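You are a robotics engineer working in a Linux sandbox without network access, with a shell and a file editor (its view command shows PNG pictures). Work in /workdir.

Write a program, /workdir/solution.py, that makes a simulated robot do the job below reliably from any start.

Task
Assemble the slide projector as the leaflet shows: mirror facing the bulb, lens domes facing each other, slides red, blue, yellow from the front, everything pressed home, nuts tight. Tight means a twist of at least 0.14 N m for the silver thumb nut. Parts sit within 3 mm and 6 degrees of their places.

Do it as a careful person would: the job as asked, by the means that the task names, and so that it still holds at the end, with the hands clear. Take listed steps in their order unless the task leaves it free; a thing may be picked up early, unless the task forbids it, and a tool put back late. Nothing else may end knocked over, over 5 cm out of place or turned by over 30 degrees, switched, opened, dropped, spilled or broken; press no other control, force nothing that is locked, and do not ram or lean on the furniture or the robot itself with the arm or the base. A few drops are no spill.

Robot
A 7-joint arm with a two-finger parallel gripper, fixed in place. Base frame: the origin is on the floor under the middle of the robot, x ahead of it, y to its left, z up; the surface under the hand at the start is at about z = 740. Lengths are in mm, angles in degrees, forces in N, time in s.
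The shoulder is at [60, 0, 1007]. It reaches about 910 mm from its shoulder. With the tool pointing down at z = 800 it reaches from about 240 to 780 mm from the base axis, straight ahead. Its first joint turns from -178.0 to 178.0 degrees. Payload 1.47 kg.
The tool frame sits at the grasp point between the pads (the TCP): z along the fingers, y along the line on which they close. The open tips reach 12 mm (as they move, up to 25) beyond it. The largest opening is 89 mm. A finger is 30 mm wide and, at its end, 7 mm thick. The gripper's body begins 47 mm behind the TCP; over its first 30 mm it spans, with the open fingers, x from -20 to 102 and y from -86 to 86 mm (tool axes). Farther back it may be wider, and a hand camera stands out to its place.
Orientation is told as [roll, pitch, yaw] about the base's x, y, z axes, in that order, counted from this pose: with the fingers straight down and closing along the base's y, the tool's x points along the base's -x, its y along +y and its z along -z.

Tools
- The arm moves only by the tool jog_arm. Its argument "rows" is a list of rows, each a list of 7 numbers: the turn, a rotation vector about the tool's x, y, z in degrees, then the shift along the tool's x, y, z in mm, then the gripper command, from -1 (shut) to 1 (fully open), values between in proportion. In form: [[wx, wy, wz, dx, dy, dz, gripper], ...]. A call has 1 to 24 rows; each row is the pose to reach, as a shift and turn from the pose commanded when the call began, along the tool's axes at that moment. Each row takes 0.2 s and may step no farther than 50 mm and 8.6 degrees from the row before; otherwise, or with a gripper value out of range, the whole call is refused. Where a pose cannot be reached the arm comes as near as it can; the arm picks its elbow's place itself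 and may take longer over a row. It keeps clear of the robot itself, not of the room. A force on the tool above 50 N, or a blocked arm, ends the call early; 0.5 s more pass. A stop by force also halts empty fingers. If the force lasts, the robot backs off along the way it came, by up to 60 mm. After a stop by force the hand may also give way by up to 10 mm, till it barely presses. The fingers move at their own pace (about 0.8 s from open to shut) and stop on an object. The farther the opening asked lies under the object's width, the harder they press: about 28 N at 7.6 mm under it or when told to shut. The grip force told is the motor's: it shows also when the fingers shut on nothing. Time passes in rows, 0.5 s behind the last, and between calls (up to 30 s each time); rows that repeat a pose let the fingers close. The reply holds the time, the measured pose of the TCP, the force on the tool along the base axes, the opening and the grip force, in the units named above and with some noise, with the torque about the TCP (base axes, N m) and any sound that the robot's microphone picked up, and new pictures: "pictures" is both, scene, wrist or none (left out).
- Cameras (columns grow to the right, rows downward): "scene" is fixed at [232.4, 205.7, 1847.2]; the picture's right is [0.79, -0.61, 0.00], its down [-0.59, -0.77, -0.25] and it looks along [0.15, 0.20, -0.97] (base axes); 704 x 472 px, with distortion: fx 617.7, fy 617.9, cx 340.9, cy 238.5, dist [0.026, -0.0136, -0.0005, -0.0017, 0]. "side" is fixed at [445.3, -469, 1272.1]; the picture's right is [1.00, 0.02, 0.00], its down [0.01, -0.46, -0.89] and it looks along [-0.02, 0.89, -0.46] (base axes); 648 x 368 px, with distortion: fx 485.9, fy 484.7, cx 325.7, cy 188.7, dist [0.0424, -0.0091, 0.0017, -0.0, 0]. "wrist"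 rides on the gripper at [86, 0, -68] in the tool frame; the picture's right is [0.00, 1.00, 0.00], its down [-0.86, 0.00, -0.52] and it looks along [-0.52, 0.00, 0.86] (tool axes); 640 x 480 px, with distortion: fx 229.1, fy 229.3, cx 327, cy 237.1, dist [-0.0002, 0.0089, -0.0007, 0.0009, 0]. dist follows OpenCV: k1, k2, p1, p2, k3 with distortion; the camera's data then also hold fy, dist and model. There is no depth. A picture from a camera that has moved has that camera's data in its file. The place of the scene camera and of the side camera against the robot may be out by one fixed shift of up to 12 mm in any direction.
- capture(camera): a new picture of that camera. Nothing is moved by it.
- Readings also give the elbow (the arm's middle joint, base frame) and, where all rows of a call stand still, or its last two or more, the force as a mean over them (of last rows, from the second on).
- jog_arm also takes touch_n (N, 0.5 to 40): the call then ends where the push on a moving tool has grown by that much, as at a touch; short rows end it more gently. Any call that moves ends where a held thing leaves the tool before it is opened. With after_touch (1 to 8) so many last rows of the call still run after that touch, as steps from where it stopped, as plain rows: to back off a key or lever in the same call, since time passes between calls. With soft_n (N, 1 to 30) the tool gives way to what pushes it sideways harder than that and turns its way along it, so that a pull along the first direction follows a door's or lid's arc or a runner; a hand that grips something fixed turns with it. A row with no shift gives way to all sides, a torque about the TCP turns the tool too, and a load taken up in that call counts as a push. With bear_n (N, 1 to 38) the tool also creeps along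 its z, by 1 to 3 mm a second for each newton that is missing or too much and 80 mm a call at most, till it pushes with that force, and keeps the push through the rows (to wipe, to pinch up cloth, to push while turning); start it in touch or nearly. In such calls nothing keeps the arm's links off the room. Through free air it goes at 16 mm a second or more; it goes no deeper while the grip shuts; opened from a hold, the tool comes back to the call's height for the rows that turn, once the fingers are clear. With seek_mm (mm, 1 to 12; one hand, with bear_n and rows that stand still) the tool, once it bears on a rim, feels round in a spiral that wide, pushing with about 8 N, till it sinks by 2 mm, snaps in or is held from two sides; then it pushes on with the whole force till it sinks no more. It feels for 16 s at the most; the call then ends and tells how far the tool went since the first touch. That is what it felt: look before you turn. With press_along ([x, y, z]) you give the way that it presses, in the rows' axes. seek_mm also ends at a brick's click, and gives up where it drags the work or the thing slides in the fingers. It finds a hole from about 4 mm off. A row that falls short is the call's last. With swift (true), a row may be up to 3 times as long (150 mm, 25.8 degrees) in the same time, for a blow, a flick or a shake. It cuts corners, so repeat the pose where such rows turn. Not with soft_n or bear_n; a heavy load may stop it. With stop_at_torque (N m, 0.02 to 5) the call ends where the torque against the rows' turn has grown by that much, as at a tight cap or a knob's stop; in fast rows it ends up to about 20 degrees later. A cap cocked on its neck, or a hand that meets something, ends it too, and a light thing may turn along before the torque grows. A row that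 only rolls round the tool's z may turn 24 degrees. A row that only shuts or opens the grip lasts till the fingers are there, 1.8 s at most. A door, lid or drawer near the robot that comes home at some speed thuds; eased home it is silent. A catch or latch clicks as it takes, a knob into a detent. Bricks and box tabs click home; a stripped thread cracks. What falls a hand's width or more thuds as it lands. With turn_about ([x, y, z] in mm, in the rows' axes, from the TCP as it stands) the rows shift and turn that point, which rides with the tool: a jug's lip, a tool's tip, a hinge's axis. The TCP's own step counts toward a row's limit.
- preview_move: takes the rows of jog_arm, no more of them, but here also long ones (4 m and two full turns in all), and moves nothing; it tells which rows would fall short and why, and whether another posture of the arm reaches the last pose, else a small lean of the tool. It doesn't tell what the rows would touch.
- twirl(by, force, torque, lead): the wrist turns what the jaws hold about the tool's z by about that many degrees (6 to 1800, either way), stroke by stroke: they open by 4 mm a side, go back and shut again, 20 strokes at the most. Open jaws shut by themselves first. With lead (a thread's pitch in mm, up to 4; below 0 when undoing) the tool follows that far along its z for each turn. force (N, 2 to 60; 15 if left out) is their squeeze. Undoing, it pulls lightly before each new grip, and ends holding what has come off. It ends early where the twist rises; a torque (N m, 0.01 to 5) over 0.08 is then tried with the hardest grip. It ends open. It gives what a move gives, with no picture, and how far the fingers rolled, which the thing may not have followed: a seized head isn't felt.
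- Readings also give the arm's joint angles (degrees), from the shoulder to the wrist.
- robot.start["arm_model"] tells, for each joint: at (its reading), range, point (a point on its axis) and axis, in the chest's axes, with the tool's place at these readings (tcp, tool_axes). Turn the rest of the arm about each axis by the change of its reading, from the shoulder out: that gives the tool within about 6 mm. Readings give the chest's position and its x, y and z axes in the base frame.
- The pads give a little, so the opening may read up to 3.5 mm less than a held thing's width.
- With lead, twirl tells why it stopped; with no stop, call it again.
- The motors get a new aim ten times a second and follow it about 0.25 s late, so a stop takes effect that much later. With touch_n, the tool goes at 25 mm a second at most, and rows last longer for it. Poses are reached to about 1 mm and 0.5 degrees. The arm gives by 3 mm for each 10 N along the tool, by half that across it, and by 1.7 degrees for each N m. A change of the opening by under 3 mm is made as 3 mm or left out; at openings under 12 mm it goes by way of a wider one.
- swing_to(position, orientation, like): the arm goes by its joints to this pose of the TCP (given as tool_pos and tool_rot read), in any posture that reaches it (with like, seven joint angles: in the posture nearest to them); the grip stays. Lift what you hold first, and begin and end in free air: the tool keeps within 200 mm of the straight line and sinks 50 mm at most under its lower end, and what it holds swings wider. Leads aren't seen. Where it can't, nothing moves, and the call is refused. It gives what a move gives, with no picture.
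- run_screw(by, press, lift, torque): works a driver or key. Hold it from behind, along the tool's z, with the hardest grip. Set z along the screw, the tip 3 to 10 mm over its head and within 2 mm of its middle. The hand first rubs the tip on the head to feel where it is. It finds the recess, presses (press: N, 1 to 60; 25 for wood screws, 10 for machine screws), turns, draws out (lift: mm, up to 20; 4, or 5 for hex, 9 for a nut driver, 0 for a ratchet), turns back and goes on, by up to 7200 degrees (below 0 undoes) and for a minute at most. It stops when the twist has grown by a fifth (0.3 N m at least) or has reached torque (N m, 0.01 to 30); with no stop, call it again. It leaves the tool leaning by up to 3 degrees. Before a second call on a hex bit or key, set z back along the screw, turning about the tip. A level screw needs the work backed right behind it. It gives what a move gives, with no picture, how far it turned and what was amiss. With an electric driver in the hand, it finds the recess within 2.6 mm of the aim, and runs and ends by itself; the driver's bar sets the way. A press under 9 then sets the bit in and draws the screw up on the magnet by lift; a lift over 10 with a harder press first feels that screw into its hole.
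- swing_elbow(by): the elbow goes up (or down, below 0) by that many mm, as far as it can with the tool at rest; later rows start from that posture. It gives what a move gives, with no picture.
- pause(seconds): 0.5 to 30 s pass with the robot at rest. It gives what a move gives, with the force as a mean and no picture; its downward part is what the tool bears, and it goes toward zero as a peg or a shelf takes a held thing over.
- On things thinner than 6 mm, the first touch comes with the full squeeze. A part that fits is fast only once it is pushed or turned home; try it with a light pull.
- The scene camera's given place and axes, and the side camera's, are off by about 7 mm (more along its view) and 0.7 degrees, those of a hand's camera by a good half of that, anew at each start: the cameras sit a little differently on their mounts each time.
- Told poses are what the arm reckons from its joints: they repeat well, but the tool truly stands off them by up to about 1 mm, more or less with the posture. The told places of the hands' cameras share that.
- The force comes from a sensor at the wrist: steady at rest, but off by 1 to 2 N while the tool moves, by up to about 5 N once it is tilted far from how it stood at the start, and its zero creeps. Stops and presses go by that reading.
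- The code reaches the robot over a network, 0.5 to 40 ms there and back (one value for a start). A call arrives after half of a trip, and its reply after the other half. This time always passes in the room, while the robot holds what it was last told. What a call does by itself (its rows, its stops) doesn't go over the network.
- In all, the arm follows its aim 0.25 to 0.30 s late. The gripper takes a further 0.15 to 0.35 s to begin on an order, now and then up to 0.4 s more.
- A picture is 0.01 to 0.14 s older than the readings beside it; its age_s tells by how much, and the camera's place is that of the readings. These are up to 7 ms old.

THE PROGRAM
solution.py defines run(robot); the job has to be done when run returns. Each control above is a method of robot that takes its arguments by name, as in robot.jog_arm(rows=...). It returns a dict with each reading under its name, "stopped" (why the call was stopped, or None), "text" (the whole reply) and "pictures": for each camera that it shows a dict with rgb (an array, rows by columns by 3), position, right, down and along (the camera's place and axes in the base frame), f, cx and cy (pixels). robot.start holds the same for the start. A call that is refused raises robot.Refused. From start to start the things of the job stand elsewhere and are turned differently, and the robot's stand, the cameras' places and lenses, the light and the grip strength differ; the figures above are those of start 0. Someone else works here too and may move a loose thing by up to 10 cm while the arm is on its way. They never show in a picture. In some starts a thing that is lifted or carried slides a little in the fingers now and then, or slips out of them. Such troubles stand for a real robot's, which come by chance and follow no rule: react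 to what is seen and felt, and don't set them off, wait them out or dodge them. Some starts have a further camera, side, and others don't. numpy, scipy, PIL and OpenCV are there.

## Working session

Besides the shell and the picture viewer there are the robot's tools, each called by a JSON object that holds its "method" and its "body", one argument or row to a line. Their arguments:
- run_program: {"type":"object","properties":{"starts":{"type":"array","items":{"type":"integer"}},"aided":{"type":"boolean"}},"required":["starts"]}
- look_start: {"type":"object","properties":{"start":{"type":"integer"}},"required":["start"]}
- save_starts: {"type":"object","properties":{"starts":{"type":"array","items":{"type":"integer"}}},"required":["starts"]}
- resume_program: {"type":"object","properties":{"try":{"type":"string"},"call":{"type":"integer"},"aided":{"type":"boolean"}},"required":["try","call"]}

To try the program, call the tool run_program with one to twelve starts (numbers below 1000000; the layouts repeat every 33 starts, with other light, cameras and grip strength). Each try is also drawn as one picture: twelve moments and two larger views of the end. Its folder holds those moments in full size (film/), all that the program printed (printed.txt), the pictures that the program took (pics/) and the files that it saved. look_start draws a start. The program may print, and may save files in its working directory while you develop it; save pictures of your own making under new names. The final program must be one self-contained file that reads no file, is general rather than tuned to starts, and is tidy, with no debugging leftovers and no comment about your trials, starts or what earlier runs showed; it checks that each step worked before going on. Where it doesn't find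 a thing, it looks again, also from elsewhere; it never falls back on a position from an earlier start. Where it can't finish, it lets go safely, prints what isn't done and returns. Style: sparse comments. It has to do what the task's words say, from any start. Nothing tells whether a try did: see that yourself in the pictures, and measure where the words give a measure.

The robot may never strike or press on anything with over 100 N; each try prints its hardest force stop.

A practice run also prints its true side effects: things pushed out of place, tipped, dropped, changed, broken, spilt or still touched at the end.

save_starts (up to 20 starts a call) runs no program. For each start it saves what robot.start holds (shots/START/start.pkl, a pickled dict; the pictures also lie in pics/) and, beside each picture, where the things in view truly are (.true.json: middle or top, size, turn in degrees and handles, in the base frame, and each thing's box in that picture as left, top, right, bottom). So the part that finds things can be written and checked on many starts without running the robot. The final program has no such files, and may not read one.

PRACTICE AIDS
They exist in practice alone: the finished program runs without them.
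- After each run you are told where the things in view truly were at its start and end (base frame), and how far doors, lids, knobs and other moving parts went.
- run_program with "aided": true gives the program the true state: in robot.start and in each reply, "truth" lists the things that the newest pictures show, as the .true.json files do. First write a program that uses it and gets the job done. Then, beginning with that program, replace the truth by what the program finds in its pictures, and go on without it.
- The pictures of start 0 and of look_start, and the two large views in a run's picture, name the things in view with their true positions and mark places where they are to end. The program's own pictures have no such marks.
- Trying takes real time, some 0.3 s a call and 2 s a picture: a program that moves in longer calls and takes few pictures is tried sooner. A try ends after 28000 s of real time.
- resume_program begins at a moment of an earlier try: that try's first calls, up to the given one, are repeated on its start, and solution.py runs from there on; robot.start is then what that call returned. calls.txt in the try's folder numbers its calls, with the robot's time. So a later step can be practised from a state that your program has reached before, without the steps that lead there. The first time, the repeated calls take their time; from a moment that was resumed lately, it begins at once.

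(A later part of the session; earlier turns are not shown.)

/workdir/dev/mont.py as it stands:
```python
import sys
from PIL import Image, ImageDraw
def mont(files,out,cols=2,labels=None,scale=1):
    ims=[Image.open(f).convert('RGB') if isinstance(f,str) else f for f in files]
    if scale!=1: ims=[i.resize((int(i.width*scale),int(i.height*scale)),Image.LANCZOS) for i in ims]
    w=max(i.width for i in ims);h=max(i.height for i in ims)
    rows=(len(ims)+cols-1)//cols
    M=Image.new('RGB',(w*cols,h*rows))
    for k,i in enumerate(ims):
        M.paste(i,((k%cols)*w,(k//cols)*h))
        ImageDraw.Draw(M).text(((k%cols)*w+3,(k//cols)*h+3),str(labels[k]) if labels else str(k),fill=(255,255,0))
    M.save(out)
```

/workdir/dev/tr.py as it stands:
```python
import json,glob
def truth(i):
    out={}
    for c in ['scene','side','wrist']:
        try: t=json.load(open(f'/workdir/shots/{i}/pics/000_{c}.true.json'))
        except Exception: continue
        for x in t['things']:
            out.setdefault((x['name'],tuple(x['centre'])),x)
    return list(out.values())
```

```bash
cd /workdir; sed -n 331,602p src/h_job.py; cat src/f_steps.py
```

```text
        self.release(target)

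    def release(self, T):
        """Opens the fingers on a part that now rests at T, and lifts the hand off."""
        arm = self.arm
        self.world.put(Body(self.held, T))
        self.held = None
        arm.grip(min(arm.width + 2 * PLACE_GAPS[0], FULL_OPENING))
        self.rise()

    def measure_grip(self, view):
        """Finds how the part sits between the fingers, allowing for its having slid or swung."""
        self.check_hold()
        world, name = self.world, self.held
        T, pads = view.tool @ self.grip, apply(view.tool, (0, 0, tip_length(view.width) - 8))
        if self.edge_on:
            body = fit_edge_on(name, T, view, world.without(name))
        else:
            poses = [shifted(T, -drop * Z) for drop in (0, 4, 8)]
            poses += [turned(T, rot(view.tool[:3, 1], angle), pads) for angle in (-18, -9, 9, 18)]
            body = best_fit([Body(name, P, IN_HAND, view.tool) for P in poses], [view], world.without(name))
        log('in hand', untwist(inv(view.tool) @ body.T @ inv(self.grip)), round(body.match, 2))
        world.put(Body(name, body.T))
        self.grip = inv(view.tool) @ body.T

    def square_up(self):
        """Stands the held slide on the table between loosened fingers, so that it sits straight in them again."""
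        arm, space = self.arm, self.space(self.held)
        for poses in itertools.islice(parkings(space, self.held, UPRIGHT, arm.T[:3, 3]), 6):
            target = space.best(self.hold, poses, HOVER, PLACE_GAPS)[1]
            if target is not None:
                grasp = target @ self.hold.T
                self.travel(shifted(grasp, 35 * Z))
                arm.descend(grasp, (28, 24, *np.arange(20, -4, -1.5)), 3)
                self.check_hold()
                log('square', (arm.T - grasp)[:3, 3], arm.force)
                arm.grip(12)
                arm.move(grasp, step=2, touch_n=4)
                arm.grip(0)
                log('squared', (arm.T - grasp)[:3, 3], arm.force, arm.width)
                self.grip = inv(self.hold.T)
                return self.check(self.rise(35))

    def aim(self, step, seat):
        """Hovers over the seat and measures part and host in one picture. Returns the tool's goal."""
        world = self.world
        for again in (False, True):
            self.travel(shifted(world[step.host].T @ seat, (step.run + 12) * Z) @ inv(self.grip))
            view = self.look()
            self.measure_grip(view)
            T = world[step.host].T
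            host = Body(step.host, T, HOST_PLAY.get(step.host, FIXED), T @ pose(seat[:3, 3]))
            count = len(Outline(host, view, world.without()).points)
            if count < 60:
                break
            host = best_fit(jitters(host, 3), [view], world.without(), 0.06)
            log('aim', host.middle - world[step.host].middle, round(host.match, 2), count)
            keep(step.name + ' aim', [view], world)
            if host.match > 0.14:
                world.carry(host)
                break
            if not again:
                self.find_host(step.host)
        return world[step.host].T @ seat @ inv(self.grip)

    def insert(self, step, seat):
        """Lets the held part down into its seat by feel, and pushes it home."""
        arm, fragile = self.arm, step.name in SLIDES
        heights = [step.run + 8, step.run + 5]
        while heights[-1] > -4:
            last = heights[-1]
            heights.append(last - (4 if 7 < last < step.run - 4 else 2.5 if last > step.run + 3 else 1.5))

        def seated():
            self.check_hold()
            off = arm.T[:3, 3] - goal[:3, 3]
            log('depth', off, arm.force)
            # A small part, or a slide seen edge on, may have slid down in the fingers unnoticed.
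            slack = 10 if fragile else 7 if touched - arm.T[2, 3] > step.run - 1.5 else 3
            return off[2] < slack and norm(off[:2]) < 6

        for k, (x, y) in enumerate(((0, 0), (0, 0), (0, 0), (0.6, 0.6), (-0.6, -0.6), (0.6, -0.6), (-0.6, 0.6))):
            if k == 2:
                self.find_host(step.host)
            goal = self.aim(step, shifted(seat, (x, 2 * y if fragile else y, 0)))
            arm.descend(goal, heights, 4)
            touched = arm.T[2, 3]
            for _ in range(5):
                if not seated() and arm.force[2] < 3:
                    arm.bear(5 if fragile else 8)
            if not seated() and not fragile:
                arm.bear(max(step.push, 8), seek_mm=3)
            if seated():
                arm.bear(step.push)
                log('pressed', arm.T[:3, 3] - goal[:3, 3], arm.force)
                arm.bear(1)
                return self.check_hold()
            over_rim = arm.T[2, 3] - goal[2, 3] - step.run
            self.check(self.rise(12 - min(over_rim, 0)))
            if self.edge_on and (abs(over_rim) > 2.5 or k == 3):
                self.square_up()
        raise Trouble('it does not go into its place')

    def press(self, point):
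        """Pushes down on a point with the shut finger tips, harder and harder until a snap is heard."""
        arm = self.arm
        top = fingertip_pose(self.kin, point, arm.T[:3, :3])
        if top is None:
            raise Trouble('it cannot be reached for pressing')
        arm.opening = 0
        self.travel(shifted(top, 25 * Z))
        if arm.descend(top, (15, 10, 7, *np.arange(5, -5, -1.5)), 4):
            for force in SNAP_FORCES:
                # The loaded arm strays sideways; steering it back keeps the push straight.
                stopped = arm.bear(force, ((top - arm.T)[:3, 3] + 0.25 * arm.force) * (1, 1, 0))
                log('press', force, arm.T[:3, 3] - top[:3, 3], arm.force, round(angle_between(top[:3, 2], -Z)))
                if stopped or arm.snapped:
                    break
            else:
                arm.move(shifted(arm.T, -3.5 * Z), step=0.5)
                log('press more', arm.T[:3, 3] - top[:3, 3], arm.force)
            for force in (25, 14, 4):
                if force < arm.force[2]:
                    arm.bear(force, ((top - arm.T)[:3, 3] + 0.25 * arm.force) * (1, 1, 0))
                    log('press off', arm.T[:3, 3] - top[:3, 3], arm.force)
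        self.rise(30)

    def press_home(self, step):
        """Presses a snap fit in its middle and, if that is not enough, to either side of it."""
        for aside in (-2, -6, 3):
            if not self.arm.snapped:
                top = apply(step.place(self.world), shape_of(step.name).size * Z)
                self.press(top + aside * rot(Z, self.kin.bearing(top)) @ X)

    def tighten(self, step, height):
        """Runs the nut in the hand down its stud until the twist holds; it backs off if that comes too early."""
        arm, goal = self.arm, step.place(self.world)
        self.world.put(Body(step.name, goal))
        self.held, final = None, arm.T[:3, 3] - height * Z
        for _ in range(8):
            stopped = arm.call('twirl', by=1800, torque=NUT_TORQUE, lead=THREAD_PITCH) or ''
            height -= arm.reading['fingers rolled'] / 360 * THREAD_PITCH
            log('twirl', arm.T[:3, 3] - final, height)
            arm.opening = max(arm.width, shape_of(step.name).size[0] + 8)
            if 'nothing' in stopped:
                break
            if 'torque' in stopped:
                if height < 2:
                    self.rise()
                    return
                arm.call('twirl', by=-360, lead=-THREAD_PITCH)
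                height += THREAD_PITCH
            elif abs(arm.T[2, 3] - final[2] - max(height, 0)) > 1.5:
                arm.move(pose(final + max(height, 0) * Z, arm.T[:3, :3]))
        self.lost.add(step.name)
        raise Trouble('it does not get tight')

    def verify(self, step, fastened):
        """Looks whether a part sits in its place, if need be from two sides. A fastened one can't be just off it."""
        world, name = self.world, step.name
        for sides in (False, True):
            if sides:
                self.find_host(step.host)
                world.put(Body(name, step.place(world)))
            views = self.look_at(world[name].middle, 130, (-50, 50)) if sides else [self.look()]
            guesses = [Body(name, shifted(world[name].T, up * Z), SEATED) for up in (0, 4, 8)]
            body = views and best_fit(guesses, views, world.without())
            log('verify', body and body.middle - world[name].middle, body and body.change[3:], body and round(body.match, 2))
            keep(name + ' set', views, world)
            if body and body.match > 0.3 and step.is_met(world, body.T, slack=2.5 if fastened and sides else 1):
                return
        self.lost.add(name)
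        raise Trouble('it does not sit in its place')

    def install(self, step):
        world, name, nut = self.world, step.name, step.name in NUTS
        self.find_lost()
        height = THREAD_RUN * nut
        # Pulling at a part that has snapped in, or at a nut on its thread, would lift the projector.
        if not (name in SNAP_FITS and self.arm.snapped or step.is_met(world, world[name].T, height, 1 + nut)):
            plan = self.fetch(name, Goal(likenesses(name, shifted(step.place(world), height * Z)), step.run + 12, nut))
            self.arm.snapped = False
            self.insert(step, inv(world[step.host].T) @ plan.target)
            if not nut:
                self.release(step.place(world))
        elif nut:
            height = world[name].T[2, 3] - step.place(world)[2, 3]
            plan = self.picking(name).move(Goal(likenesses(name, world[name].T), 0, True))
            if not (plan and self.take(name, plan)):
                raise Trouble('it could not be gripped')
        if nut:
            self.tighten(step, height)
        if name in SNAP_FITS:
            self.press_home(step)
        self.verify(step, nut or self.arm.snapped)
        if name in SNAP_FITS and not self.arm.snapped:
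            self.doubts.append(f'{name} (in place, but no snap was heard)')
        world.hosts[name] = step.host
        self.done.append(name)

    def recover(self):
        """Gets the hand empty and clear after trouble. A part that would not go into a rack is laid down."""
        arm, name = self.arm, self.held
        first_go = name not in self.lost
        if name:
            self.lost.add(name)
            self.world.put(Body(name, arm.T @ self.grip))
            arm.grip(arm.opening)
        self.rise()
        if name and arm.holds_something:
            space, hold = self.space(name), Hold(inv(self.grip), arm.width, 0, -1)
            for poses, rack in shelters(space, name, arm.T[:3, 3]):
                target = space.best(hold, poses, 25, PLACE_GAPS)[1]
                if target is not None and (first_go or not rack):
                    return self.put_aside(target, rack)
            self.let_go()
        self.held = None

    def let_go(self):
        """Lowers what the hand still holds until it rests on something, and opens the fingers."""
        arm = self.arm
        if self.held and arm.holds_something:
            arm.move(shifted(arm.T, (TABLE_Z - arm.T[2, 3]) * Z), step=3, touch_n=3)
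            self.release(arm.T @ self.grip)
        self.held = None

    def attempt(self, step=None):
        """Tries a step, or else the survey, several times, recovering in between."""
        for again in range(5):
            try:
                if again:
                    self.recover()
                if again and step:
                    self.find_host(step.host)
                return self.install(step) if step else self.survey()
            except self.faults as trouble:
                log('TROUBLE', trouble)
                problem = f'{step.name if step else "survey"}: {trouble}'
        raise Jam(problem)

    def work(self):
        self.attempt()
        for step in STEPS:
            log('==', step.name)
            mark(self, step)
            self.arm.snapped, self.world.snags = False, []
            self.attempt(step)

    def withdraw(self):
        """Leaves the hand empty and high above the work."""
        try:
            if self.held:
                self.recover()
        except self.faults:
            self.let_go()
        self.arm.opening = FULL_OPENING
        try:
            self.wide_views([0])
        except self.faults:
            self.rise()


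def run(robot):
    job = Job(robot)
    try:
        job.work()
    except Exception as problem:
        log('STOP', __import__('traceback').format_exc())
        print('Stopped:', problem)
    job.withdraw()
    missing = job.doubts + [step.name for step in STEPS if step.name not in job.done]
    print('Not done: ' + ', '.join(missing) if missing else 'The projector is assembled.')
# ---------------------------------------------------------------- the leaflet's steps

class Step:
    """Where a part belongs on its host, how far it runs in after first meeting it, and the push it gets."""

    def __init__(self, name, host, place, R, run, push):
        self.name, self.host, self.seat, self.run, self.push = name, host, pose(place, R), run, push

    def place(self, world):
        return world[self.host].T @ self.seat

    def is_met(self, world, T, above=0, slack=1):
        """Whether a part at T sits in its place, or up to some way above it."""
        middle = pose(shape_of(self.name).middle * Z)
        off = inv(self.place(world) @ middle) @ T @ middle
        off[2, 3] -= np.clip(off[2, 3], 0, above)
        facing = 1 if self.name in ROUND else abs(off[0, 0]) if self.name in TWO_WAY else off[0, 0]
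        return norm(off[:3, 3]) < 2.5 * slack and min(off[2, 2], facing) > np.cos(np.radians(5 * slack))


STEPS = [
    Step('bulb', 'bed', (SOCKET_X, 0, 29.3), UPRIGHT, 10, 15),
    Step('knob', 'bed', (PIN_X, PIN_Y, 24), UPRIGHT, 11, 12),
    Step('mirror', 'bed', (MIRROR_X, 0, 25.6), UPRIGHT, 26.5, 15),
    Step('lens 1', 'bed', (REAR_LENS_X, 0, 25.6), UPRIGHT, 26.5, 15),
    Step('lens 2', 'bed', (FRONT_LENS_X, 0, 25.6), HALF_TURN, 26.5, 15),
    Step('filter', 'bed', (FILTER_X, 0, 25.6), UPRIGHT, 26.5, 15),
    Step('house', 'bed', (-76, 0, 19.7), UPRIGHT, 68, 15),
    Step('cowl', 'house', (CHIMNEY_X, 0, 86), UPRIGHT, 9, 12),
    Step('barrel', 'bed', (102, 0, 55.8), LYING, 20, 12),
    Step('strap', 'bed', (STUD_X, 0, 77), UPRIGHT, 19, 10),
    Step('nut 1', 'bed', (STUD_X, STUD_Y, 85), UPRIGHT, 5.5, 5),
    Step('nut 2', 'bed', (STUD_X, -STUD_Y, 85), UPRIGHT, 5.5, 5),
    Step('carrier', 'bed', (GATE_X, 0, 19.8), UPRIGHT, 11.2, 18),
    Step('red slide', 'carrier', (0, -SLIDE_PITCH, 17.3), UPRIGHT, 26, 5),
    Step('blue slide', 'carrier', (0, 0, 17.3), UPRIGHT, 26, 10),
    Step('yellow slide', 'carrier', (0, SLIDE_PITCH, 17.3), UPRIGHT, 26, 5),
]
SNAP_FITS, NUTS = ('bulb', 'knob', 'cowl'), ('nut 1', 'nut 2')
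SNAP_FORCES = (10, 18, 25, 32, 38, 38, 38)
NUT_TORQUE, THREAD_PITCH, THREAD_RUN = 0.24, 0.8, 5.3
HOVER = 50


def free_racks(world, name):
    """The steps that would stand a plate or slide in an empty rack."""
    steps = [Step(name, board, rack, UPRIGHT, 22 if name in SLIDES else 14, 4)
             for board in BOARDS for rack in RACKS[board][0][1] if name in RACKS[board][0][0]]
    return [step for step in steps if all(norm((step.place(world) - b.T)[:3, 3]) > 10 for b in world.without(name))]
```

```bash
cd /workdir; sed -n 1,45p runs/036_start160/log.txt | cut -c1-260; ls runs/036_start160; cat dev/dbg.py; cat dev/base.py
```

```text
[3] travel 22 [ 0.02 -0.29  1.11 -0.11  0.   -0.55] [ 28. -13.  12. 139.   7.  19.  -6.]
[5] travel 10 [ 1.8   0.41 -0.2   0.1   0.4   0.43] [ 48. -14.  25. 139.  16.  20. -11.]
[7] travel 9 [-1.12 -0.12 -0.29  0.3  -0.2  -0.14] [ 69. -16.  36. 139.  24.  21. -18.]
[9] travel 17 [ 0.14  0.47 -0.5   0.2   0.1   0.2 ] [ 59.  24.  27.  94. -12.  65.  91.]
[11] travel 13 [ 0.42 -0.02 -1.2  -0.1   0.2  -0.09] [ 33.  -1.  10. 124.   0.  57.  84.]
[13] travel 10 [ 0.3  -0.48  1.2  -0.2  -0.3  -0.  ] [18. 24. -2. 92.  1. 65. 82.]
[16] travel 25 [ 0.07  0.07  0.4  -0.1   0.1   0.3 ] [ -5.  25.  20.  92.  -9.  65. -77.]
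[18] travel 9 [-0.75 -0.85  0.9   0.1  -0.4  -0.09] [  4.  -1.  32. 125.   0.  57. -84.]
[20] travel 12 [ 1.13 -0.65 -0.8  -0.3   0.   -0.2 ] [ 40.  29.  45.  93. -22.  67. -69.]
[21] fixtures {'leaflet': 0.46, 'optics board': 0.59, 'slides board': 0.56, 'bed': 0.12, 'house': 0.72, 'mirror': 0.65, 'lens 1': 0.6, 'lens 2': 0.54, 'filter': 0.63, 'red slide': 0.57, 'blue slide': 0.68, 'yellow slide': 0.77, 'strap': 0.6}
[23] travel 20 [-0.59  0.52  0.44 -0.17  0.1   0.1 ] [  8. -14.  20. 139.  12.  19.  -9.]
[25] travel 9 [ 0.69 -0.91  0.24 -0.09 -0.1   0.27] [ 27. -15.  31. 139.  19.  20. -13.]
[27] travel 9 [-1.61 -0.38 -0.27 -0.11 -0.2   0.02] [ 48. -17.  40. 138.  26.  22. -19.]
[29] travel 8 [-0.91 -0.7  -0.15  0.    0.   -0.14] [109. -14.   9. 140.   5.  19.  -4.]
[31] travel 15 [ 1.13 -1.62 -0.5   0.2   0.2  -0.35] [88. 20. -8. 97.  3. 62. 50.]
[33] travel 11 [-0.62  1.8  -1.1  -0.1  -0.1   0.46] [ 65.   7. -22. 115.   3.  58.  51.]
[35] travel 9 [ 1.09 -0.67 -0.5   0.2   0.2  -0.12] [ 46.  24. -35.  96.  15.  64.  42.]
[37] travel 16 [-0.11 -0.83 -0.2   0.    0.   -0.02] [ 30.  22. -21.  96.   8.  63. -58.]
[39] travel 10 [0.38 0.03 0.2  0.1  0.   0.06] [ 45.   7.  -7. 115.   1.  58. -53.]
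[41] travel 11 [-0.18 -1.36 -0.5   0.    0.   -0.25] [ 69.  20.   8.  98.  -3.  63. -50.]
[42] fixtures {'leaflet': 0.5, 'optics board': 0.59, 'slides board': 0.57, 'bed': 0.58, 'house': 0.75, 'mirror': 0.64, 'lens 1': 0.68, 'lens 2': 0.61, 'filter': 0.58, 'red slide': 0.68, 'blue slide': 0.73, 'yellow slide': 0.73, 'strap': 0.6}
[42] found house [1.01 0.75] [102.54 655.97 796.53] 0.1
[42] found barrel [1.7  0.04] [ 62.98 -23.18 764.86] 90.0
[42] found carrier [1.06 0.58] [584.51 238.74 770.4 ] 0.0
[42] found cowl [1.9  0.82] [284.99 532.86 759.49] 0.2
[42] found bulb [0.73 0.54] [196.83 436.52 779.6 ] 1.5
[42] found knob [1.2  0.61] [481.76  58.59 748.97] 0.0
[42] found nut 1 [0.93 0.65] [635.77   5.82 754.5 ] 1.5
[42] found nut 2 [1.34 0.31] [ 90.93  51.35 746.15] 0.0
[42] camera [-2.29  2.97  2.32 -0.17  0.24  0.12]
[42] == bulb
[42] take bulb 2.5 23.4 43.4 [1, 0]
[43] travel 7 [-0.03  0.94  0.35 -0.13 -0.04  0.07] [ 69.   7.   4. 129.  -3.  44. -19.]
[44] spot bulb [ 0.04 -0.11  0.   -0.37 -0.04 -0.5 ] [1.07 0.54]
[48] down [ 0.03 -0.48  0.12 -0.02  0.14 -0.02] [ 0.2 -0.3  0.1]
[49] grip 23.4 23.9 26.8 [ 0.1 -0.2  0.2] [ 0.03 -0.48  0.12 -0.02  0.14 -0.02]
[51] travel 10 [-1.12  0.02 -0.13 -0.31 -0.09  0.11] [ 48.  -1. -10. 140.  -1.  41.   4.]
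[52] in hand [-0.41 -0.05 -0.15  0.23 -0.3   0.  ] 0.43
[52] aim [ 0.01 -0.11  0.13] 0.56 528
[56] depth [-0.56 -0.25 -0.21] [ 0.2 -0.7 -0.2]
[56] depth [-0.56 -0.25 -0.21] [ 0.2 -0.7 -0.2]
[56] depth [-0.56 -0.25 -0.21] [ 0.2 -0.7 -0.2]
[56] depth [-0.56 -0.25 -0.21] [ 0.2 -0.7 -0.2]
[56] depth [-0.56 -0.25 -0.21] [ 0.2 -0.7 -0.2]
[56] depth [-0.56 -0.25 -0.21] [ 0.2 -0.7 -0.2]
calls.txt
film
film.png
k001_survey.pkl
k002_bulb.pkl
k003_bulb_aim.pkl
k004_bulb_set.pkl
k005_knob.pkl
k006_knob_aim.pkl
k007_knob_set.pkl
k008_mirror_facing.pkl
k009_mirror.pkl
k010_mirror_aim.pkl
k011_mirror_set.pkl
k012_lens_1_facing.pkl
k013_lens_1.pkl
k014_lens_1_aim.pkl
k015_lens_1_set.pkl
k016_lens_2_facing.pkl
k017_lens_2.pkl
k018_lens_2_aim.pkl
k019_lens_2_set.pkl
k020_filter.pkl
k021_filter_aim.pkl
k022_filter_set.pkl
k023_house.pkl
k024_house_aim.pkl
k025_house_set.pkl
k026_cowl.pkl
k027_cowl_aim.pkl
k028_cowl_set.pkl
log.txt
pics
printed.txt
solution.py
state_barrel.pkl
state_bulb.pkl
state_cowl.pkl
state_filter.pkl
state_house.pkl
state_knob.pkl
state_lens_1.pkl
state_lens_2.pkl
state_mirror.pkl
import pickle, time, os, json
np.set_printoptions(precision=2, suppress=True, linewidth=200, legacy='1.25')
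KEPT, CALLS = [], [0]
LOG = open('log.txt', 'w')
def log(*a):
    print(f'[{CALLS[0]}]', *a, file=LOG, flush=True)
def keep(tag, views, world):
    if not views: return
    d = dict(tag=tag, table=world.table, offset=views[0].camera.offset, bodies={b.name: b.T for b in world.without()},
             views=[dict(pic=v.picture, T=v.tool, w=v.width) for v in views])
    KEPT.append(0)
    pickle.dump(d, open(f'k{len(KEPT):03d}_{tag.replace(" ", "_")}.pkl', 'wb'))
_call = Arm.call
def call(self, name, **a):
    r = _call(self, name, **a)
    CALLS[0] += 1
    if CALLS[0] > 1800: os._exit(3)
    extra = [l for l in self.reading['text'].split('\n') if not l.startswith(('t:', 'tool_', 'contact_f', 'mean force', 'wrist_t', 'grip_w', 'finger_f', 'joint', 'elbow', 'chest', 'stopped in row')) and l.strip()]
    if extra or r and 'as was asked' not in r:
        log('   >>', r, extra)
    return r
Arm.call = call
def trial(job, step, goal):
    pass
def mark(job, step):
    w = job.world
    pickle.dump(dict(call=CALLS[0], table=w.table, hosts=w.hosts, bodies={b.name: b.T for b in w.without()}, offset=job.camera.offset,
                     bearing=job.bearing, done=job.done, lost=job.lost, opening=job.arm.opening), open(f'state_{step.name.replace(" ", "_")}.pkl', 'wb'))
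def resume(path, only=None):
    def survey(job):
        d = pickle.load(open('/workdir/runs/' + path, 'rb'))
        job.world = World(d['table'], [Body(n, T) for n, T in d['bodies'].items()])
        job.world.hosts, job.camera.offset, job.bearing, job.done, job.lost = d['hosts'], d['offset'], d['bearing'], d['done'], d['lost']
        job.arm.opening = d['opening']; CALLS[0] = d['call']
        STEPS[:] = [s for s in STEPS if s.name not in job.done][:only]
    Job.survey = survey
import sys,pickle,json,os,glob,time
sys.path.insert(0,'/workdir/dev')
exec(compile(''.join(open(f).read() for f in sorted(glob.glob('/workdir/src/*.py'))),'/tmp/all.py','exec'))
open('/tmp/all.py','w').write(''.join(open(f).read() for f in sorted(glob.glob('/workdir/src/*.py'))))
from PIL import Image
from mont import mont
from tr import truth
np.set_printoptions(precision=2,suppress=True,linewidth=170)
def load(st,run='009'):
    cam=Camera(); return [View(x['pic'],cam,x['T'],x['w']) for x in pickle.load(open(f'/workdir/runs/{run}_start{st}/shots.pkl','rb'))]
NAMES={'bed':'bed','mirror':'mirror','lens':'condenser','filter':'filter','house':'house','carrier':'carrier','red slide':'red glass','blue slide':'blue glass','yellow slide':'yellow glass','barrel':'barrel','strap':'strap','bulb':'bulb','cowl':'cowl','knob':'knob','nut':'nut'}
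def err(b,st):
    k=NAMES.get(b.name.rstrip(' 12'))
    if not k: return np.r_[b.middle,heading(b.T[:3,0])].round(0)
    t=min((x for x in truth(st) if k in x['name']),key=lambda x:norm(b.middle-x['centre']))
    ax=b.T[:3,2] if k=='barrel' else b.T[:3,0]
    return np.r_[b.middle-t['centre'],wrap(heading(ax)-t['yaw']),angle_between(b.T[:3,2],Z),t['tilt']].round(1)
def overlay(v,B,s=2,names=None,box=None):
    im=cv2.resize(v.rgb,None,fx=s,fy=s,interpolation=cv2.INTER_CUBIC); im=(255*(im/255)**0.8).astype('u1'); allu=[]
    for b in B:
        if names and b.name not in names: continue
        o=Outline(b,v,B)
        if not len(o.points): continue
        uv,_=o.locate(); allu.append(uv)
        for u in (uv+.5)*s-.5: cv2.circle(im,tuple(np.int32(np.round(u*16))),12,(255,0,255),-1,cv2.LINE_AA,4)
    if box:
        c=np.concatenate(allu) if allu else np.array([[320,240]]); c=(c.min(0)+c.max(0))/2*s
        return Image.fromarray(im).crop((int(c[0]-box[0]/2),int(c[1]-box[1]/2),int(c[0]+box[0]/2),int(c[1]+box[1]/2)))
    return Image.fromarray(im)
def kept(path):
    d=pickle.load(open(glob.glob('/workdir/runs/'+path)[0],'rb')); cam=Camera(); cam.offset=d['offset']; W=World(d['table'])
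    for n,T in d['bodies'].items(): W.put(Body(n,T))
    return [View(x['pic'],cam,x['T'],x['w']) for x in d['views']],W
def state(path):
    d=pickle.load(open('/workdir/runs/'+path,'rb')); W=World(d['table'],[Body(n,T) for n,T in d['bodies'].items()]); W.hosts=d['hosts']
    st=int(path.split('start')[1].split('/')[0])%33
    return W,Kinematics(pickle.load(open(f'/workdir/shots/{st}/start.pkl','rb')))
def tilt(T): return round(angle_between(T[:3,2],-Z))
```

```bash
cd /workdir; cat src/d_sight.py
```

```text
def fit(bodies, views, scene, reaches=(4, 3, 2, 1.5), calibrate=False):
    """Moves the bodies (and the camera's offset) until their edges lie on those in the pictures."""
    camera, first_view = views[0].camera, 6 + 6 * len(bodies)
    mount = (8, 8, 8, 1, 1, 1) if calibrate else (1e-3,) * 6
    slack = (0.25, 0.25, 0.25, 0.05, 0.05, 0.05) if len(views) > 1 else (1e-3,) * 6
    stiffness = np.concatenate([mount, *[b.play for b in bodies], *[slack] * len(views)]) ** -2.0
    scene = [b for b in scene if b.name not in [a.name for a in bodies]] + bodies
    for round_, reach in enumerate(reaches):
        if round_ % 2 == 0:
            outlines = [(i, k, Outline(body, view, scene))
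                        for i, body in enumerate(bodies) for k, view in enumerate(views)]
        state = [untwist(camera.offset) * calibrate, *[b.change for b in bodies],
                 *[untwist(v.slack) * (len(views) > 1) for v in views]]
        found = []
        for i, k, outline in outlines:
            if len(outline.points) > 3:
                normal, miss, weight = outline.measure(reach)
                columns = np.r_[0:6, 6 + 6 * i:12 + 6 * i, first_view + 6 * k:first_view + 6 * k + 6]
                found.append((columns, outline.slopes(normal), miss, weight))
        step = np.zeros(len(stiffness))
        for scale in (0.6, 0.35, 0.25):
            H, g = np.diag(stiffness), -stiffness * np.concatenate(state)
            for columns, J, miss, weight in found:
                weighted = J.T * weight / (1 + ((miss - J @ step[columns]) / (scale * reach)) ** 2) ** 2
                H[np.ix_(columns, columns)] += weighted @ J
                g[columns] += weighted @ miss
            step = np.linalg.solve(H, g)
        camera.offset = camera.offset @ twist(step[:6] * calibrate)
        for body, change in zip(bodies, step[6:].reshape(-1, 6)):
            body.nudge(change)
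        for view, change in zip(views, step[first_view:].reshape(-1, 6)):
            view.slack = view.slack @ twist(change)


def agreement(body, views, scene):
    """The share of a body's edges that the pictures bear out."""
    hits = total = 0
    for view in views:
        outline = Outline(body, view, scene)
        if len(outline.points) > 3:
            _, miss, weight = outline.measure(2.5)
            due = np.clip(norm(outline.change, axis=1) / 15, 0.2, 1) / norm(body.middle - view.eye)
            hits, total = hits + due @ (weight * np.exp(-(miss / 0.9) ** 2)), total + due.sum()
    return hits / (total + 0.06)


def best_fit(guesses, views, scene, lead=0.1):
    """Fits rival guesses by their edges alone and returns the best; the first has a lead."""
    for body in guesses:
        fit([body], views, scene, (6, 4, 3, 2, 1.5, 1.5))
        body.match = agreement(body, views, scene)
    return max(guesses, key=lambda body: body.match + lead * (body is guesses[0]))


def fit_edge_on(name, T, view, scene):
    """Shifts a held slide, which shows as a mere stripe, until its lower corner lies where that stripe ends."""
    shape, side = slide_corners_shape(name.split()[0]), np.sign(apply(inv(T), view.eye)[1])
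    shifts = side * np.arange(-14, 14, 0.1)
    lines = [(x, side * shape.size[1] / 2 + shift, 0) for x in (-4, 0, 4) for shift in shifts]
    left, middle, right = sample(view.lab, view.project(apply(T, lines))[0])[:, 1:].reshape(3, -1, 2)
    tint = middle - (left + right) / 2
    strength = np.maximum(tint @ unit(tint[:20].mean(0)), 0)
    shift = shifts[12 + np.argmax(strength[:-24] - strength[24:])]
    body = Body(name, T @ pose(shift * Y), (2, 0.25, 0.01, 0.5, 0.01, 0.01), view.tool, shape)
    return best_fit([body], [view], scene)


def blur(image, sigma):
    small = cv2.resize(np.float32(image), None, fx=1 / 8, fy=1 / 8, interpolation=cv2.INTER_AREA)
    return cv2.resize(cv2.GaussianBlur(small, (0, 0), sigma / 8), image.shape[1::-1])


def table_points(view):
    """Points of the green table top that show in a view."""
    log = np.log(cv2.blur(view.rgb, (7, 7)) + 12.0)
    green = (log[..., 1] - 0.6 * log[..., 0] - 0.4 * log[..., 2]) * view.clear
    mask = np.uint8(green > np.quantile(green, 0.9) - 0.06)
    _, labels, stats, _ = cv2.connectedComponentsWithStats(cv2.erode(mask, np.ones((9, 9), np.uint8)))
    large = (stats[labels, cv2.CC_STAT_AREA] > 0.2 * stats[1:, cv2.CC_STAT_AREA].max(initial=0)) & (labels > 0)
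    points = view.on_plane(np.argwhere(large[::6, ::6])[:, ::-1] * 6, TABLE_Z)
    return points[norm(points[:, :2], axis=1) < 1150]


class Evidence:
    """For each pixel, how much better a material explains it than the known bodies do."""

    def __init__(self, view, known, table):
        self.view, self.maps = view, {}
        h, w = view.rgb.shape[:2]
        uv = np.mgrid[:h:2, :w:2][::-1].reshape(2, -1).T + 0.5
        ground = view.on_plane(uv, TABLE_Z)
        share, due, _ = view.trace(ground, known)
        self.depth = cv2.resize(np.float32(share * view.project(ground)[1]).reshape(h // 2, w // 2), (w, h))
        due[(due == MATERIAL['table']) & (inset(table, ground) < -3)] = -1
        self.due = due.reshape(h // 2, w // 2).repeat(2, 0).repeat(2, 1)
        rgb = cv2.GaussianBlur(np.float32(view.rgb), (0, 0), 0.7)
        self.lab = to_lab(rgb / self.light(rgb))
        plain = np.uint8((self.due >= 0) & (self.due != MATERIAL['paper']))
        self.usable = view.clear * cv2.erode(plain, None, iterations=2)
        self.base = np.zeros((h, w), np.float32)
        for m in np.unique(due[due >= 0]):
            here = self.due == m
            self.base[here] = self.misfit(m, self.lab[here]) * (1 if m <= MATERIAL['wood'] else 0.4)

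    def light(self, rgb):
        """The light on the table and the boards, smoothed over the picture."""
        ratio = np.log((rgb + 3) / (COLOURS[self.due] + 3))
        usable = (self.due >= 0) & (self.due <= MATERIAL['wood']) & (self.view.clear > 0)
        if usable.sum() < 2000:
            return self.view.camera.light
        samples = ratio[usable][::16]
        tint = samples - samples.mean(1, keepdims=True)
        keys, index, counts = np.unique(np.round(tint[:, ::2] / 0.06), axis=0, return_inverse=True, return_counts=True)
        field = usual = np.median(samples[index == (counts * (norm(keys, axis=1) < 3.5)).argmax()], 0)
        for tolerance in (0.04, 0.035):
            off = cv2.blur(ratio - field, (5, 5))
            agree = usable & (off.std(2) < tolerance) & (np.abs(off.mean(2)) < 0.6)
            field = (blur(ratio * agree[..., None], 36) + 0.01 * usual) / (blur(agree, 36) + 0.01)[..., None]
        self.view.camera.light = np.exp(usual)
        return np.exp(field)

    @staticmethod
    def misfit(material, lab):
        colour, dark, bright = list(MATERIALS.values())[material]
        curve = to_lab(np.geomspace(dark, bright, 12)[:, None] * colour)
        a, b = (np.interp(lab[..., 0], curve[:, 0], curve[:, k]) for k in (1, 2))
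        beyond = lab[..., 0] - np.clip(lab[..., 0], curve[0, 0], curve[-1, 0])
        tolerance = 2.5 + 0.13 * np.hypot(a, b)
        error = ((lab[..., 1] - a) ** 2 + (lab[..., 2] - b) ** 2) / tolerance ** 2 + (beyond / 3) ** 2
        return np.float32(np.minimum(2 * np.log1p(error / 3), 5))

    def sight(self, points):
        """Where points show in the picture, and how much that counts; nothing if a known body hides them."""
        uv, depth = self.view.project(points)
        return uv, sample(self.usable, uv) * (sample(self.depth, uv) > depth - 12) * np.minimum(300 / depth, 2) ** 2

    def __getitem__(self, material):
        if material not in self.maps:
            self.maps[material] = np.clip(self.base - self.misfit(material, self.lab), -2, 3) * self.usable
        return self.maps[material]


def inset(polygon, points):
    """How far points lie inside a convex, counter-clockwise polygon."""
    inward = unit(np.roll(polygon, -1, 0) - polygon)[:, ::-1] * (-1, 1)
    return (points[..., :2] @ inward.T - (polygon * inward).sum(1)).min(-1)


def colour_scores(shape, R, places, evidence, count=60, by_area=False):
    """How well a shape, turned by R, matches the colours at each of the places, and ends where they end."""
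    points, normals, materials = shape.patches
    chosen = np.flatnonzero((by_area | (normals @ R[2] > -0.3)) & (materials != MATERIAL['glass']))[:count]
    points, normals, materials = places[:, None] + points[chosen] @ R.T, normals[chosen] @ R.T, materials[chosen]
    halo, outward = footprint(shape, R, 0 if by_area else count // 2)
    # Pale flanks take on the colour of the ground, so they tell little against a pose.
    floor = np.where(np.isin(materials, (MATERIAL['cream'], MATERIAL['steel'])) & (normals[:, 2] < 0.6), -0.3, -2)
    total = weight = spill = rim = 0
    for seen in evidence:
        to_eye = unit(seen.view.eye - places - R @ shape.middle)
        uv, counts = seen.sight(points)
        facing = np.maximum(to_eye @ normals.T, 0) * counts
        weight = weight + facing.sum(1)
        for m in np.unique(materials):
            these = materials == m
            total = total + (np.maximum(sample(seen[m], uv[:, these]), floor[these]) * facing[:, these]).sum(1)
        if not by_area:
            uv, counts = seen.sight(places[:, None] + halo)
            facing = (to_eye @ outward.T > -0.05) * counts
            rim = rim + facing.sum(1)
            spill = spill + (np.maximum(sample(seen[shape.main], uv), 0) * facing).sum(1)
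    return total if by_area else total / (weight + 0.15 * len(chosen)) - spill / (rim + 0.1 * len(halo))


def footprint(shape, R, count):
    """Points on the ground just around a shape, and the outward directions there."""
    corners = shape.corners @ R.T
    hull = cv2.convexHull(np.float32(corners[:, :2]))[:, 0]
    sides = np.roll(hull, -1, 0) - hull
    ends = np.cumsum(norm(sides, axis=1))
    along = (np.arange(count) + 0.5) / count * ends[-1]
    i = np.searchsorted(ends, along)
    outward = unit(sides[i])[:, ::-1] * (1, -1)
    points = hull[i] + sides[i] - unit(sides[i]) * (ends[i] - along)[:, None] + (3 + 0.04 * shape.reach) * outward
    return np.c_[points, np.full(count, corners[:, 2].min())], np.c_[outward, np.zeros(count)]


def rivals(body):
    """A body, and the other poses in which it would have much the same outline."""
    T, poses = body.T, [body.T]
    if body.name in ('barrel', 'bulb') and abs(T[2, 2]) < 0.7:
        poses.append(turned(T, rot(unit(Z - T[:3, 2] * T[2, 2]), 180), body.middle))
    if body.name == 'house':
        rolls = [turned(T, rot(T[:3, 0], angle), apply(T, body.shape.centre[0])) for angle in (90, 180, 270)]
        poses += [P for P in rolls if P[2, 2] > 0.7]
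        poses += [P @ pose(R=HALF_TURN) for P in poses]
    return [Body(body.name, P, body.play) for P in poses]


def jitters(body, by=4):
    """A body, and further starts around it for a fit that may stick at a wrong edge."""
    axes = rot(Z, heading(body.T[:3, np.abs(body.T[2, :3]).argmin()]))
    return [Body(body.name, shifted(body.T, by * axes @ way), body.play, body.frame) for way in (0 * X, X, -X, Y, -Y)]


def nearest_twin(body, last):
    """Of the poses in which a plate looks much as it does, the one least turned from its last."""
    flips = (UPRIGHT, HALF_TURN) if body.name in TWO_WAY or abs(body.T[2, 0]) < 0.7 else (UPRIGHT,)
    twins = [body.T @ turned(np.eye(4), flip @ rot(X, angle), body.shape.middle * Z)
             for flip in flips for angle in range(0, 360, 90 if body.name in SLIDES else 180)]
    return Body(body.name, min(twins, key=lambda T: norm(untwist(inv(last) @ T)[3:])))


def plausibility(body):
    """A bonus for resting level, the more so in the usual way."""
    return sum(0.04 * any(angle_between(R[2], body.T[2, :3]) < 1.5 for R in attitudes(body.name, fallen))
               for fallen in (False, True))


class World:
    """Where the things were seen, what they sit on, and where grips and searches have failed."""

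    def __init__(self, table, bodies=()):
        self.table, self.bodies = table, {body.name: body for body in bodies}
        self.hosts, self.snags, self.misses = {}, [], []

    def __getitem__(self, name):
        return self.bodies[name]

    def put(self, body):
        self.bodies[body.name] = body

    def carry(self, body):
        """Updates a body, and with it everything that sits on it."""
        change = body.T @ inv(self[body.name].T)
        for name, host in self.hosts.items():
            if host == body.name:
                self.carry(Body(name, change @ self[name].T))
        self.put(body)

    def without(self, *names):
        return [body for body in self.bodies.values() if body.name not in names]

    @property
    def boards(self):
        return [self[name] for name in BOARDS if name in self.bodies]

    @property
    def slabs(self):
        return [self[name] for name in BOARDS + ('bed',) if name in self.bodies]

    def ground(self, points, margin=0):
        """The height of the table, board or bed under each point."""
        height = np.full(points.shape[:-1], float(TABLE_Z))
        for slab in self.slabs:
            over = np.abs(apply(inv(slab.T), points)) < slab.shape.half[0] + margin
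            height[over[..., :2].all(-1)] = TABLE_Z + 2 * slab.shape.half[0, 2]
        return height

    def on_table(self, points, margin=0):
        """Which points lie over the open table or the boards."""
        inside = inset(self.table, points) > margin
        if 'leaflet' in self.bodies:
            local = apply(inv(self['leaflet'].T), points)
            inside &= (norm(points[..., :2], axis=-1) < 1010) & ((local[..., 0] < -8) | (np.abs(local[..., 1]) > 218))
        return inside

    def resting(self, name, R, place, level=None):
        """The pose of a part turned by R and let down with its middle over the place."""
        shape = shape_of(name)
        T = pose(np.r_[place[:2], 0] - R @ shape.middle, R)
        points = apply(T, shape.skin)
        return shifted(T, Z * ((level or self.ground(points)) - points[:, 2]).max())

    def settlings(self, name, T):
        """The ways in which a part near T may lie: level, or tipped over the edge of a board or the bed."""
        shape, R = shape_of(name), T[:3, :3]
        middle = apply(T, shape.middle)
        levels = {float(self.ground(middle, margin)) for margin in (-6, 6)}
        bodies = [Body(name, self.resting(name, R, middle, level)) for level in levels]
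        for slab, k in itertools.product(self.slabs, (0, 1)):
            local = apply(inv(slab.T), middle)
            beyond = np.abs(local[:2]) - slab.shape.half[0, :2]
            if -6 < beyond[k] < shape.reach and beyond[1 - k] < 10:
                hinge = np.cross(Z, slab.T[:3, k] * np.sign(local[k]))
                steepest = np.degrees(np.arctan(2 * slab.shape.half[0, 2] / shape.size.max())) * 2
                bodies += [Body(name, self.resting(name, rot(hinge, a) @ R, middle), LOOSE)
                           for a in (steepest / 2, steepest)]
        return bodies

    def tumbles(self, name, evidence, middle):
        """The poses around a point, in any attitude, that explain most of the colours there."""
        shape, rng = shape_of(name), np.random.default_rng(0)

        def placed(R, around, spacing):
            places = around + spacing * LATTICE
            lowest = ((shape.corners - shape.middle) @ R[2]).min()
            places[:, 2] = np.maximum(places[:, 2], self.ground(places) - lowest - 5)
            scores = colour_scores(shape, R, places - R @ shape.middle, evidence, 200, True)
            return scores.max(), R, places[scores.argmax()]

        found = [placed(R, middle, shape.reach / 4) for R in Rotation.random(400, random_state=rng).as_matrix()]
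        for count, angle in ((24, 12), (16, 8), (10, 5), (6, 2.5)):
            found = sorted(found, key=lambda f: -f[0])[:count]
            for i, _ in itertools.product(range(count), range(10)):
                _, R, place = found[i]
                variant = placed(rot(rng.normal(size=3), angle) @ R, place, shape.reach * angle / 80)
                found[i] = max(found[i], variant, key=lambda f: f[0])
        return [Body(name, pose(place - R @ shape.middle, R), LOOSE) for _, R, place in found]

    def candidates(self, name, evidence, ways, around=0, radius=930, count=4):
        """The poses on the table at which the colours match a thing best."""
        shape = shape_of(name)
        step = float(np.clip(np.sort(shape.size)[1] / 4, 4, 20))
        ticks = [np.arange(low, high, step) for low, high in zip(self.table.min(0), self.table.max(0))]
        grid = np.stack(np.meshgrid(*ticks, [0.0]), -1)[:, :, 0]
        grid[..., 2] = TABLE_Z if name in FIXTURES else self.ground(grid)
        inside = self.on_table(grid) & (norm((grid - around)[..., :2], axis=2) < radius)
        if not inside.any():
            return []
        points, _, materials = shape.patches
        core, found = points.mean(0), []
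        for attitude in ways:
            lift = Z * (core @ attitude[2] - (shape.skin @ attitude[2]).min())
            sights = [(seen, *seen.sight(grid + lift)) for seen in evidence]
            hint, coverage = 0, 0.5 + sum(counts for _, _, counts in sights)
            for m in np.flatnonzero(np.bincount(materials) > 0.12 * len(materials)):
                matches = sum(np.maximum(sample(seen[m], uv), 0) * counts for seen, uv, counts in sights)
                offset = norm(((points[materials == m] - core) @ attitude.T)[:, :2], axis=1).mean()
                matches = cv2.GaussianBlur(matches / coverage, (0, 0), 0.7 * offset / step)
                hint = hint + matches[inside] / (matches[inside].max() + 0.05)
            places = grid[inside][np.argsort(-hint)[:int(np.clip(16 * (shape.reach / step) ** 2, 800, 3000))]] + lift
            spins = name not in ROUND or abs(attitude[2, 2]) < 0.9
            turn = min(15, np.degrees(1.5 * step / shape.reach))
            for yaw in np.arange(0, 360, turn) if spins else [0]:
                R = rot(Z, yaw) @ attitude
                scores = colour_scores(shape, R, places - R @ core, evidence, 30)
                found += [(scores[i], R, places[i], turn * spins) for i in np.argsort(-scores)[:12 if spins else 200]]
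        picked, best = [], []
        for _, R, place, turn in sorted(found, key=lambda f: -f[0]):
            if len(best) < 3 * count and all(norm(place - p) > 0.5 * shape.reach or norm(rotvec(R @ Q.T)) > 40
                                             for Q, p in picked):
                picked.append((R, place))
                for share in (0.7, 0.7, 0.35, 0.18):
                    nearby = place + share * step * LATTICE[1::3]
                    turns = [rot(Z, a) @ R for a in {-share * turn, 0, share * turn}]
                    scores = np.array([colour_scores(shape, Q, nearby - Q @ core, evidence, 200) for Q in turns])
                    i, k = np.unravel_index(scores.argmax(), scores.shape)
                    R, place = turns[i], nearby[k]
                best.append((scores[i, k], pose(place - R @ core, R)))
        distinct = []
        for _, T in sorted(best, key=lambda b: -b[0]):
            if all(norm(untwist(inv(T) @ other) / (step, step, step, 15, 15, 15)) > 1 for other in distinct):
                distinct.append(T)
        return distinct[:count]

    def judge(self, bodies, evidence, reaches=(5, 3, 2, 1.5), bonus=lambda body: 0):
        """Fits rival guesses at one thing and returns the best, with its score."""
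        views = [seen.view for seen in evidence]
        for body in bodies:
            showing = [view for view in views if view.shows(body)] or views
            scene = self.without(body.name)
            fit([body], showing, scene, reaches)
            colour = colour_scores(body.shape, body.T[:3, :3], body.T[None, :3, 3], evidence, 200)[0]
            body.match = agreement(body, showing, scene)
            body.score = body.match + 0.25 * np.clip(colour, -2, 1.5)
            body.scores = colour, body.match  # DEV
        return max(bodies, key=lambda body: body.score + bonus(body))

    def evidence(self, views, *names):
        return [Evidence(view, self.without(*names), self.table) for view in views]

    def search(self, name, evidence, guesses=(), fallen=False, **region):
        """The best match for a loose part, resting level unless the pictures say otherwise."""
        ways = attitudes(name, fallen)
        board, homes = HOMES.get(kind_of(name), (None, []))
        bodies = [Body(name, self[board].T @ T, STILL) for T in homes] + list(guesses)
        for some in [[R] for R in ways] if fallen else [ways]:
            for T in self.candidates(name, evidence, some, count=2 + len(some), **region):
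                bodies += self.settlings(name, T)
        if not bodies:
            return None

        def bonus(body):
            return plausibility(body) - 0.2 * sum(norm(body.middle - p) < body.shape.reach / 2 for p in self.misses)

        widest = max(5, shape_of(name).reach / 6)
        best = self.judge(bodies, evidence, (widest, widest * 0.6, 4, 3, 2, 1.5), bonus)
        up = max((R[2] for R in ways), key=lambda up: up @ best.T[2, :3])
        level = self.settlings(name, turned(best.T, aligning(best.T[:3, :3] @ up, Z), best.middle))
        best = self.judge(jitters(best) + [Body(name, best.T, LOOSE)] + level, evidence, bonus=plausibility)
        return self.judge(rivals(best), evidence, bonus=lambda body: 0.08 * (body.T[2, 2] > 0.7))

    def find_leaflet(self, evidence):
        """Finds the leaflet by its bottom edge; it faces the robot."""
        poses = [T if T[:2, 0] @ T[:2, 3] > 0 else T @ pose(30 * X, HALF_TURN)
                 for T in self.candidates('hem', evidence, [UPRIGHT], radius=np.inf)]
        self.put(self.judge([Body('leaflet', T) for T in poses], evidence, (8, 6, 4, 3)))
        self.align_leaflet([seen.view for seen in evidence])

    def align_leaflet(self, views):
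        """Shifts the leaflet until its slanting sides fit too."""
        T, lean = self['leaflet'].T, pose(Z, rot(Y, LEAFLET_LEAN))
        sheets = [Body('sheet', T @ pose((x, y, 0)) @ lean, FLAT, T) for x in (-9, 0, 9) for y in range(-72, 73, 12)]
        self.put(Body('leaflet', best_fit(sheets, views, self.without('leaflet'), 0).T @ inv(lean)))

    def find_bed(self, evidence, **region):
        poses = self.candidates('bed', evidence, [UPRIGHT], count=5, **region)
        guesses = [Body('bed', T @ pose(R=R)) for T in poses for R in (UPRIGHT, HALF_TURN)]
        return self.judge(guesses, evidence, (10, 6, 4, 3, 2, 1.5))

    def find_boards(self, views):
        """Finds both boards, and tells them apart by what stands in their racks."""
        for name in BOARDS:
            evidence = self.evidence(views, name)
            guesses = [Body(name, T @ pose(R=rot(Z, a)), shape=SHAPES['board'])
                       for T in self.candidates('board', evidence, [UPRIGHT]) for a in (0, 90)]
            self.put(self.judge(guesses, evidence, (12, 8, 5, 3, 2, 1.5)))
        evidence, wobble = self.evidence(views), np.mgrid[-8:9:4, -8:9:8, :1].reshape(3, -1).T

        def stock(board, T):
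            return sum(max(colour_scores(shape_of(name), T[:3, :3], apply(T, rack + wobble), evidence).max()
                           for name in names) for names, racks in RACKS[board] for rack in np.array(racks))

        turns = [[board.T @ pose(R=rot(Z, a)) for a in (0, 90, 180, 270)] for board in self.boards]
        scores = np.array([[[stock(name, T) for T in poses] for name in BOARDS] for poses in turns])
        order = max(((0, 1), (1, 0)), key=lambda o: scores[(0, 1), o].max(1).sum())
        for i, k in enumerate(order):
            self.put(Body(BOARDS[k], turns[i][scores[i, k].argmax()]))
        fit(self.boards, views, self.without(), (12, 8, 5, 3))
        corners = [apply(board.T, 1.1 * board.shape.corners)[:, :2] for board in self.boards]
        self.table = cv2.convexHull(np.float32(np.concatenate([self.table] + corners)))[:, 0]

    def find_racked(self, evidence):
        """Shares out the racks among the plates, slides and strap that stand in them."""
        for board in self.boards:
            for names, racks in RACKS[board.name]:
                poses = [board.T @ pose(rack) for rack in racks]
                scores = np.array([[colour_scores(shape_of(name), T[:3, :3], T[None, :3, 3], evidence, 200)[0]
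                                    for T in poses] for name in names])
                order = max(itertools.permutations(range(len(names))), key=lambda o: scores[range(len(o)), o].sum())
                for name, k in zip(names, order):
                    self.put(Body(name, poses[k], RACKED))
```

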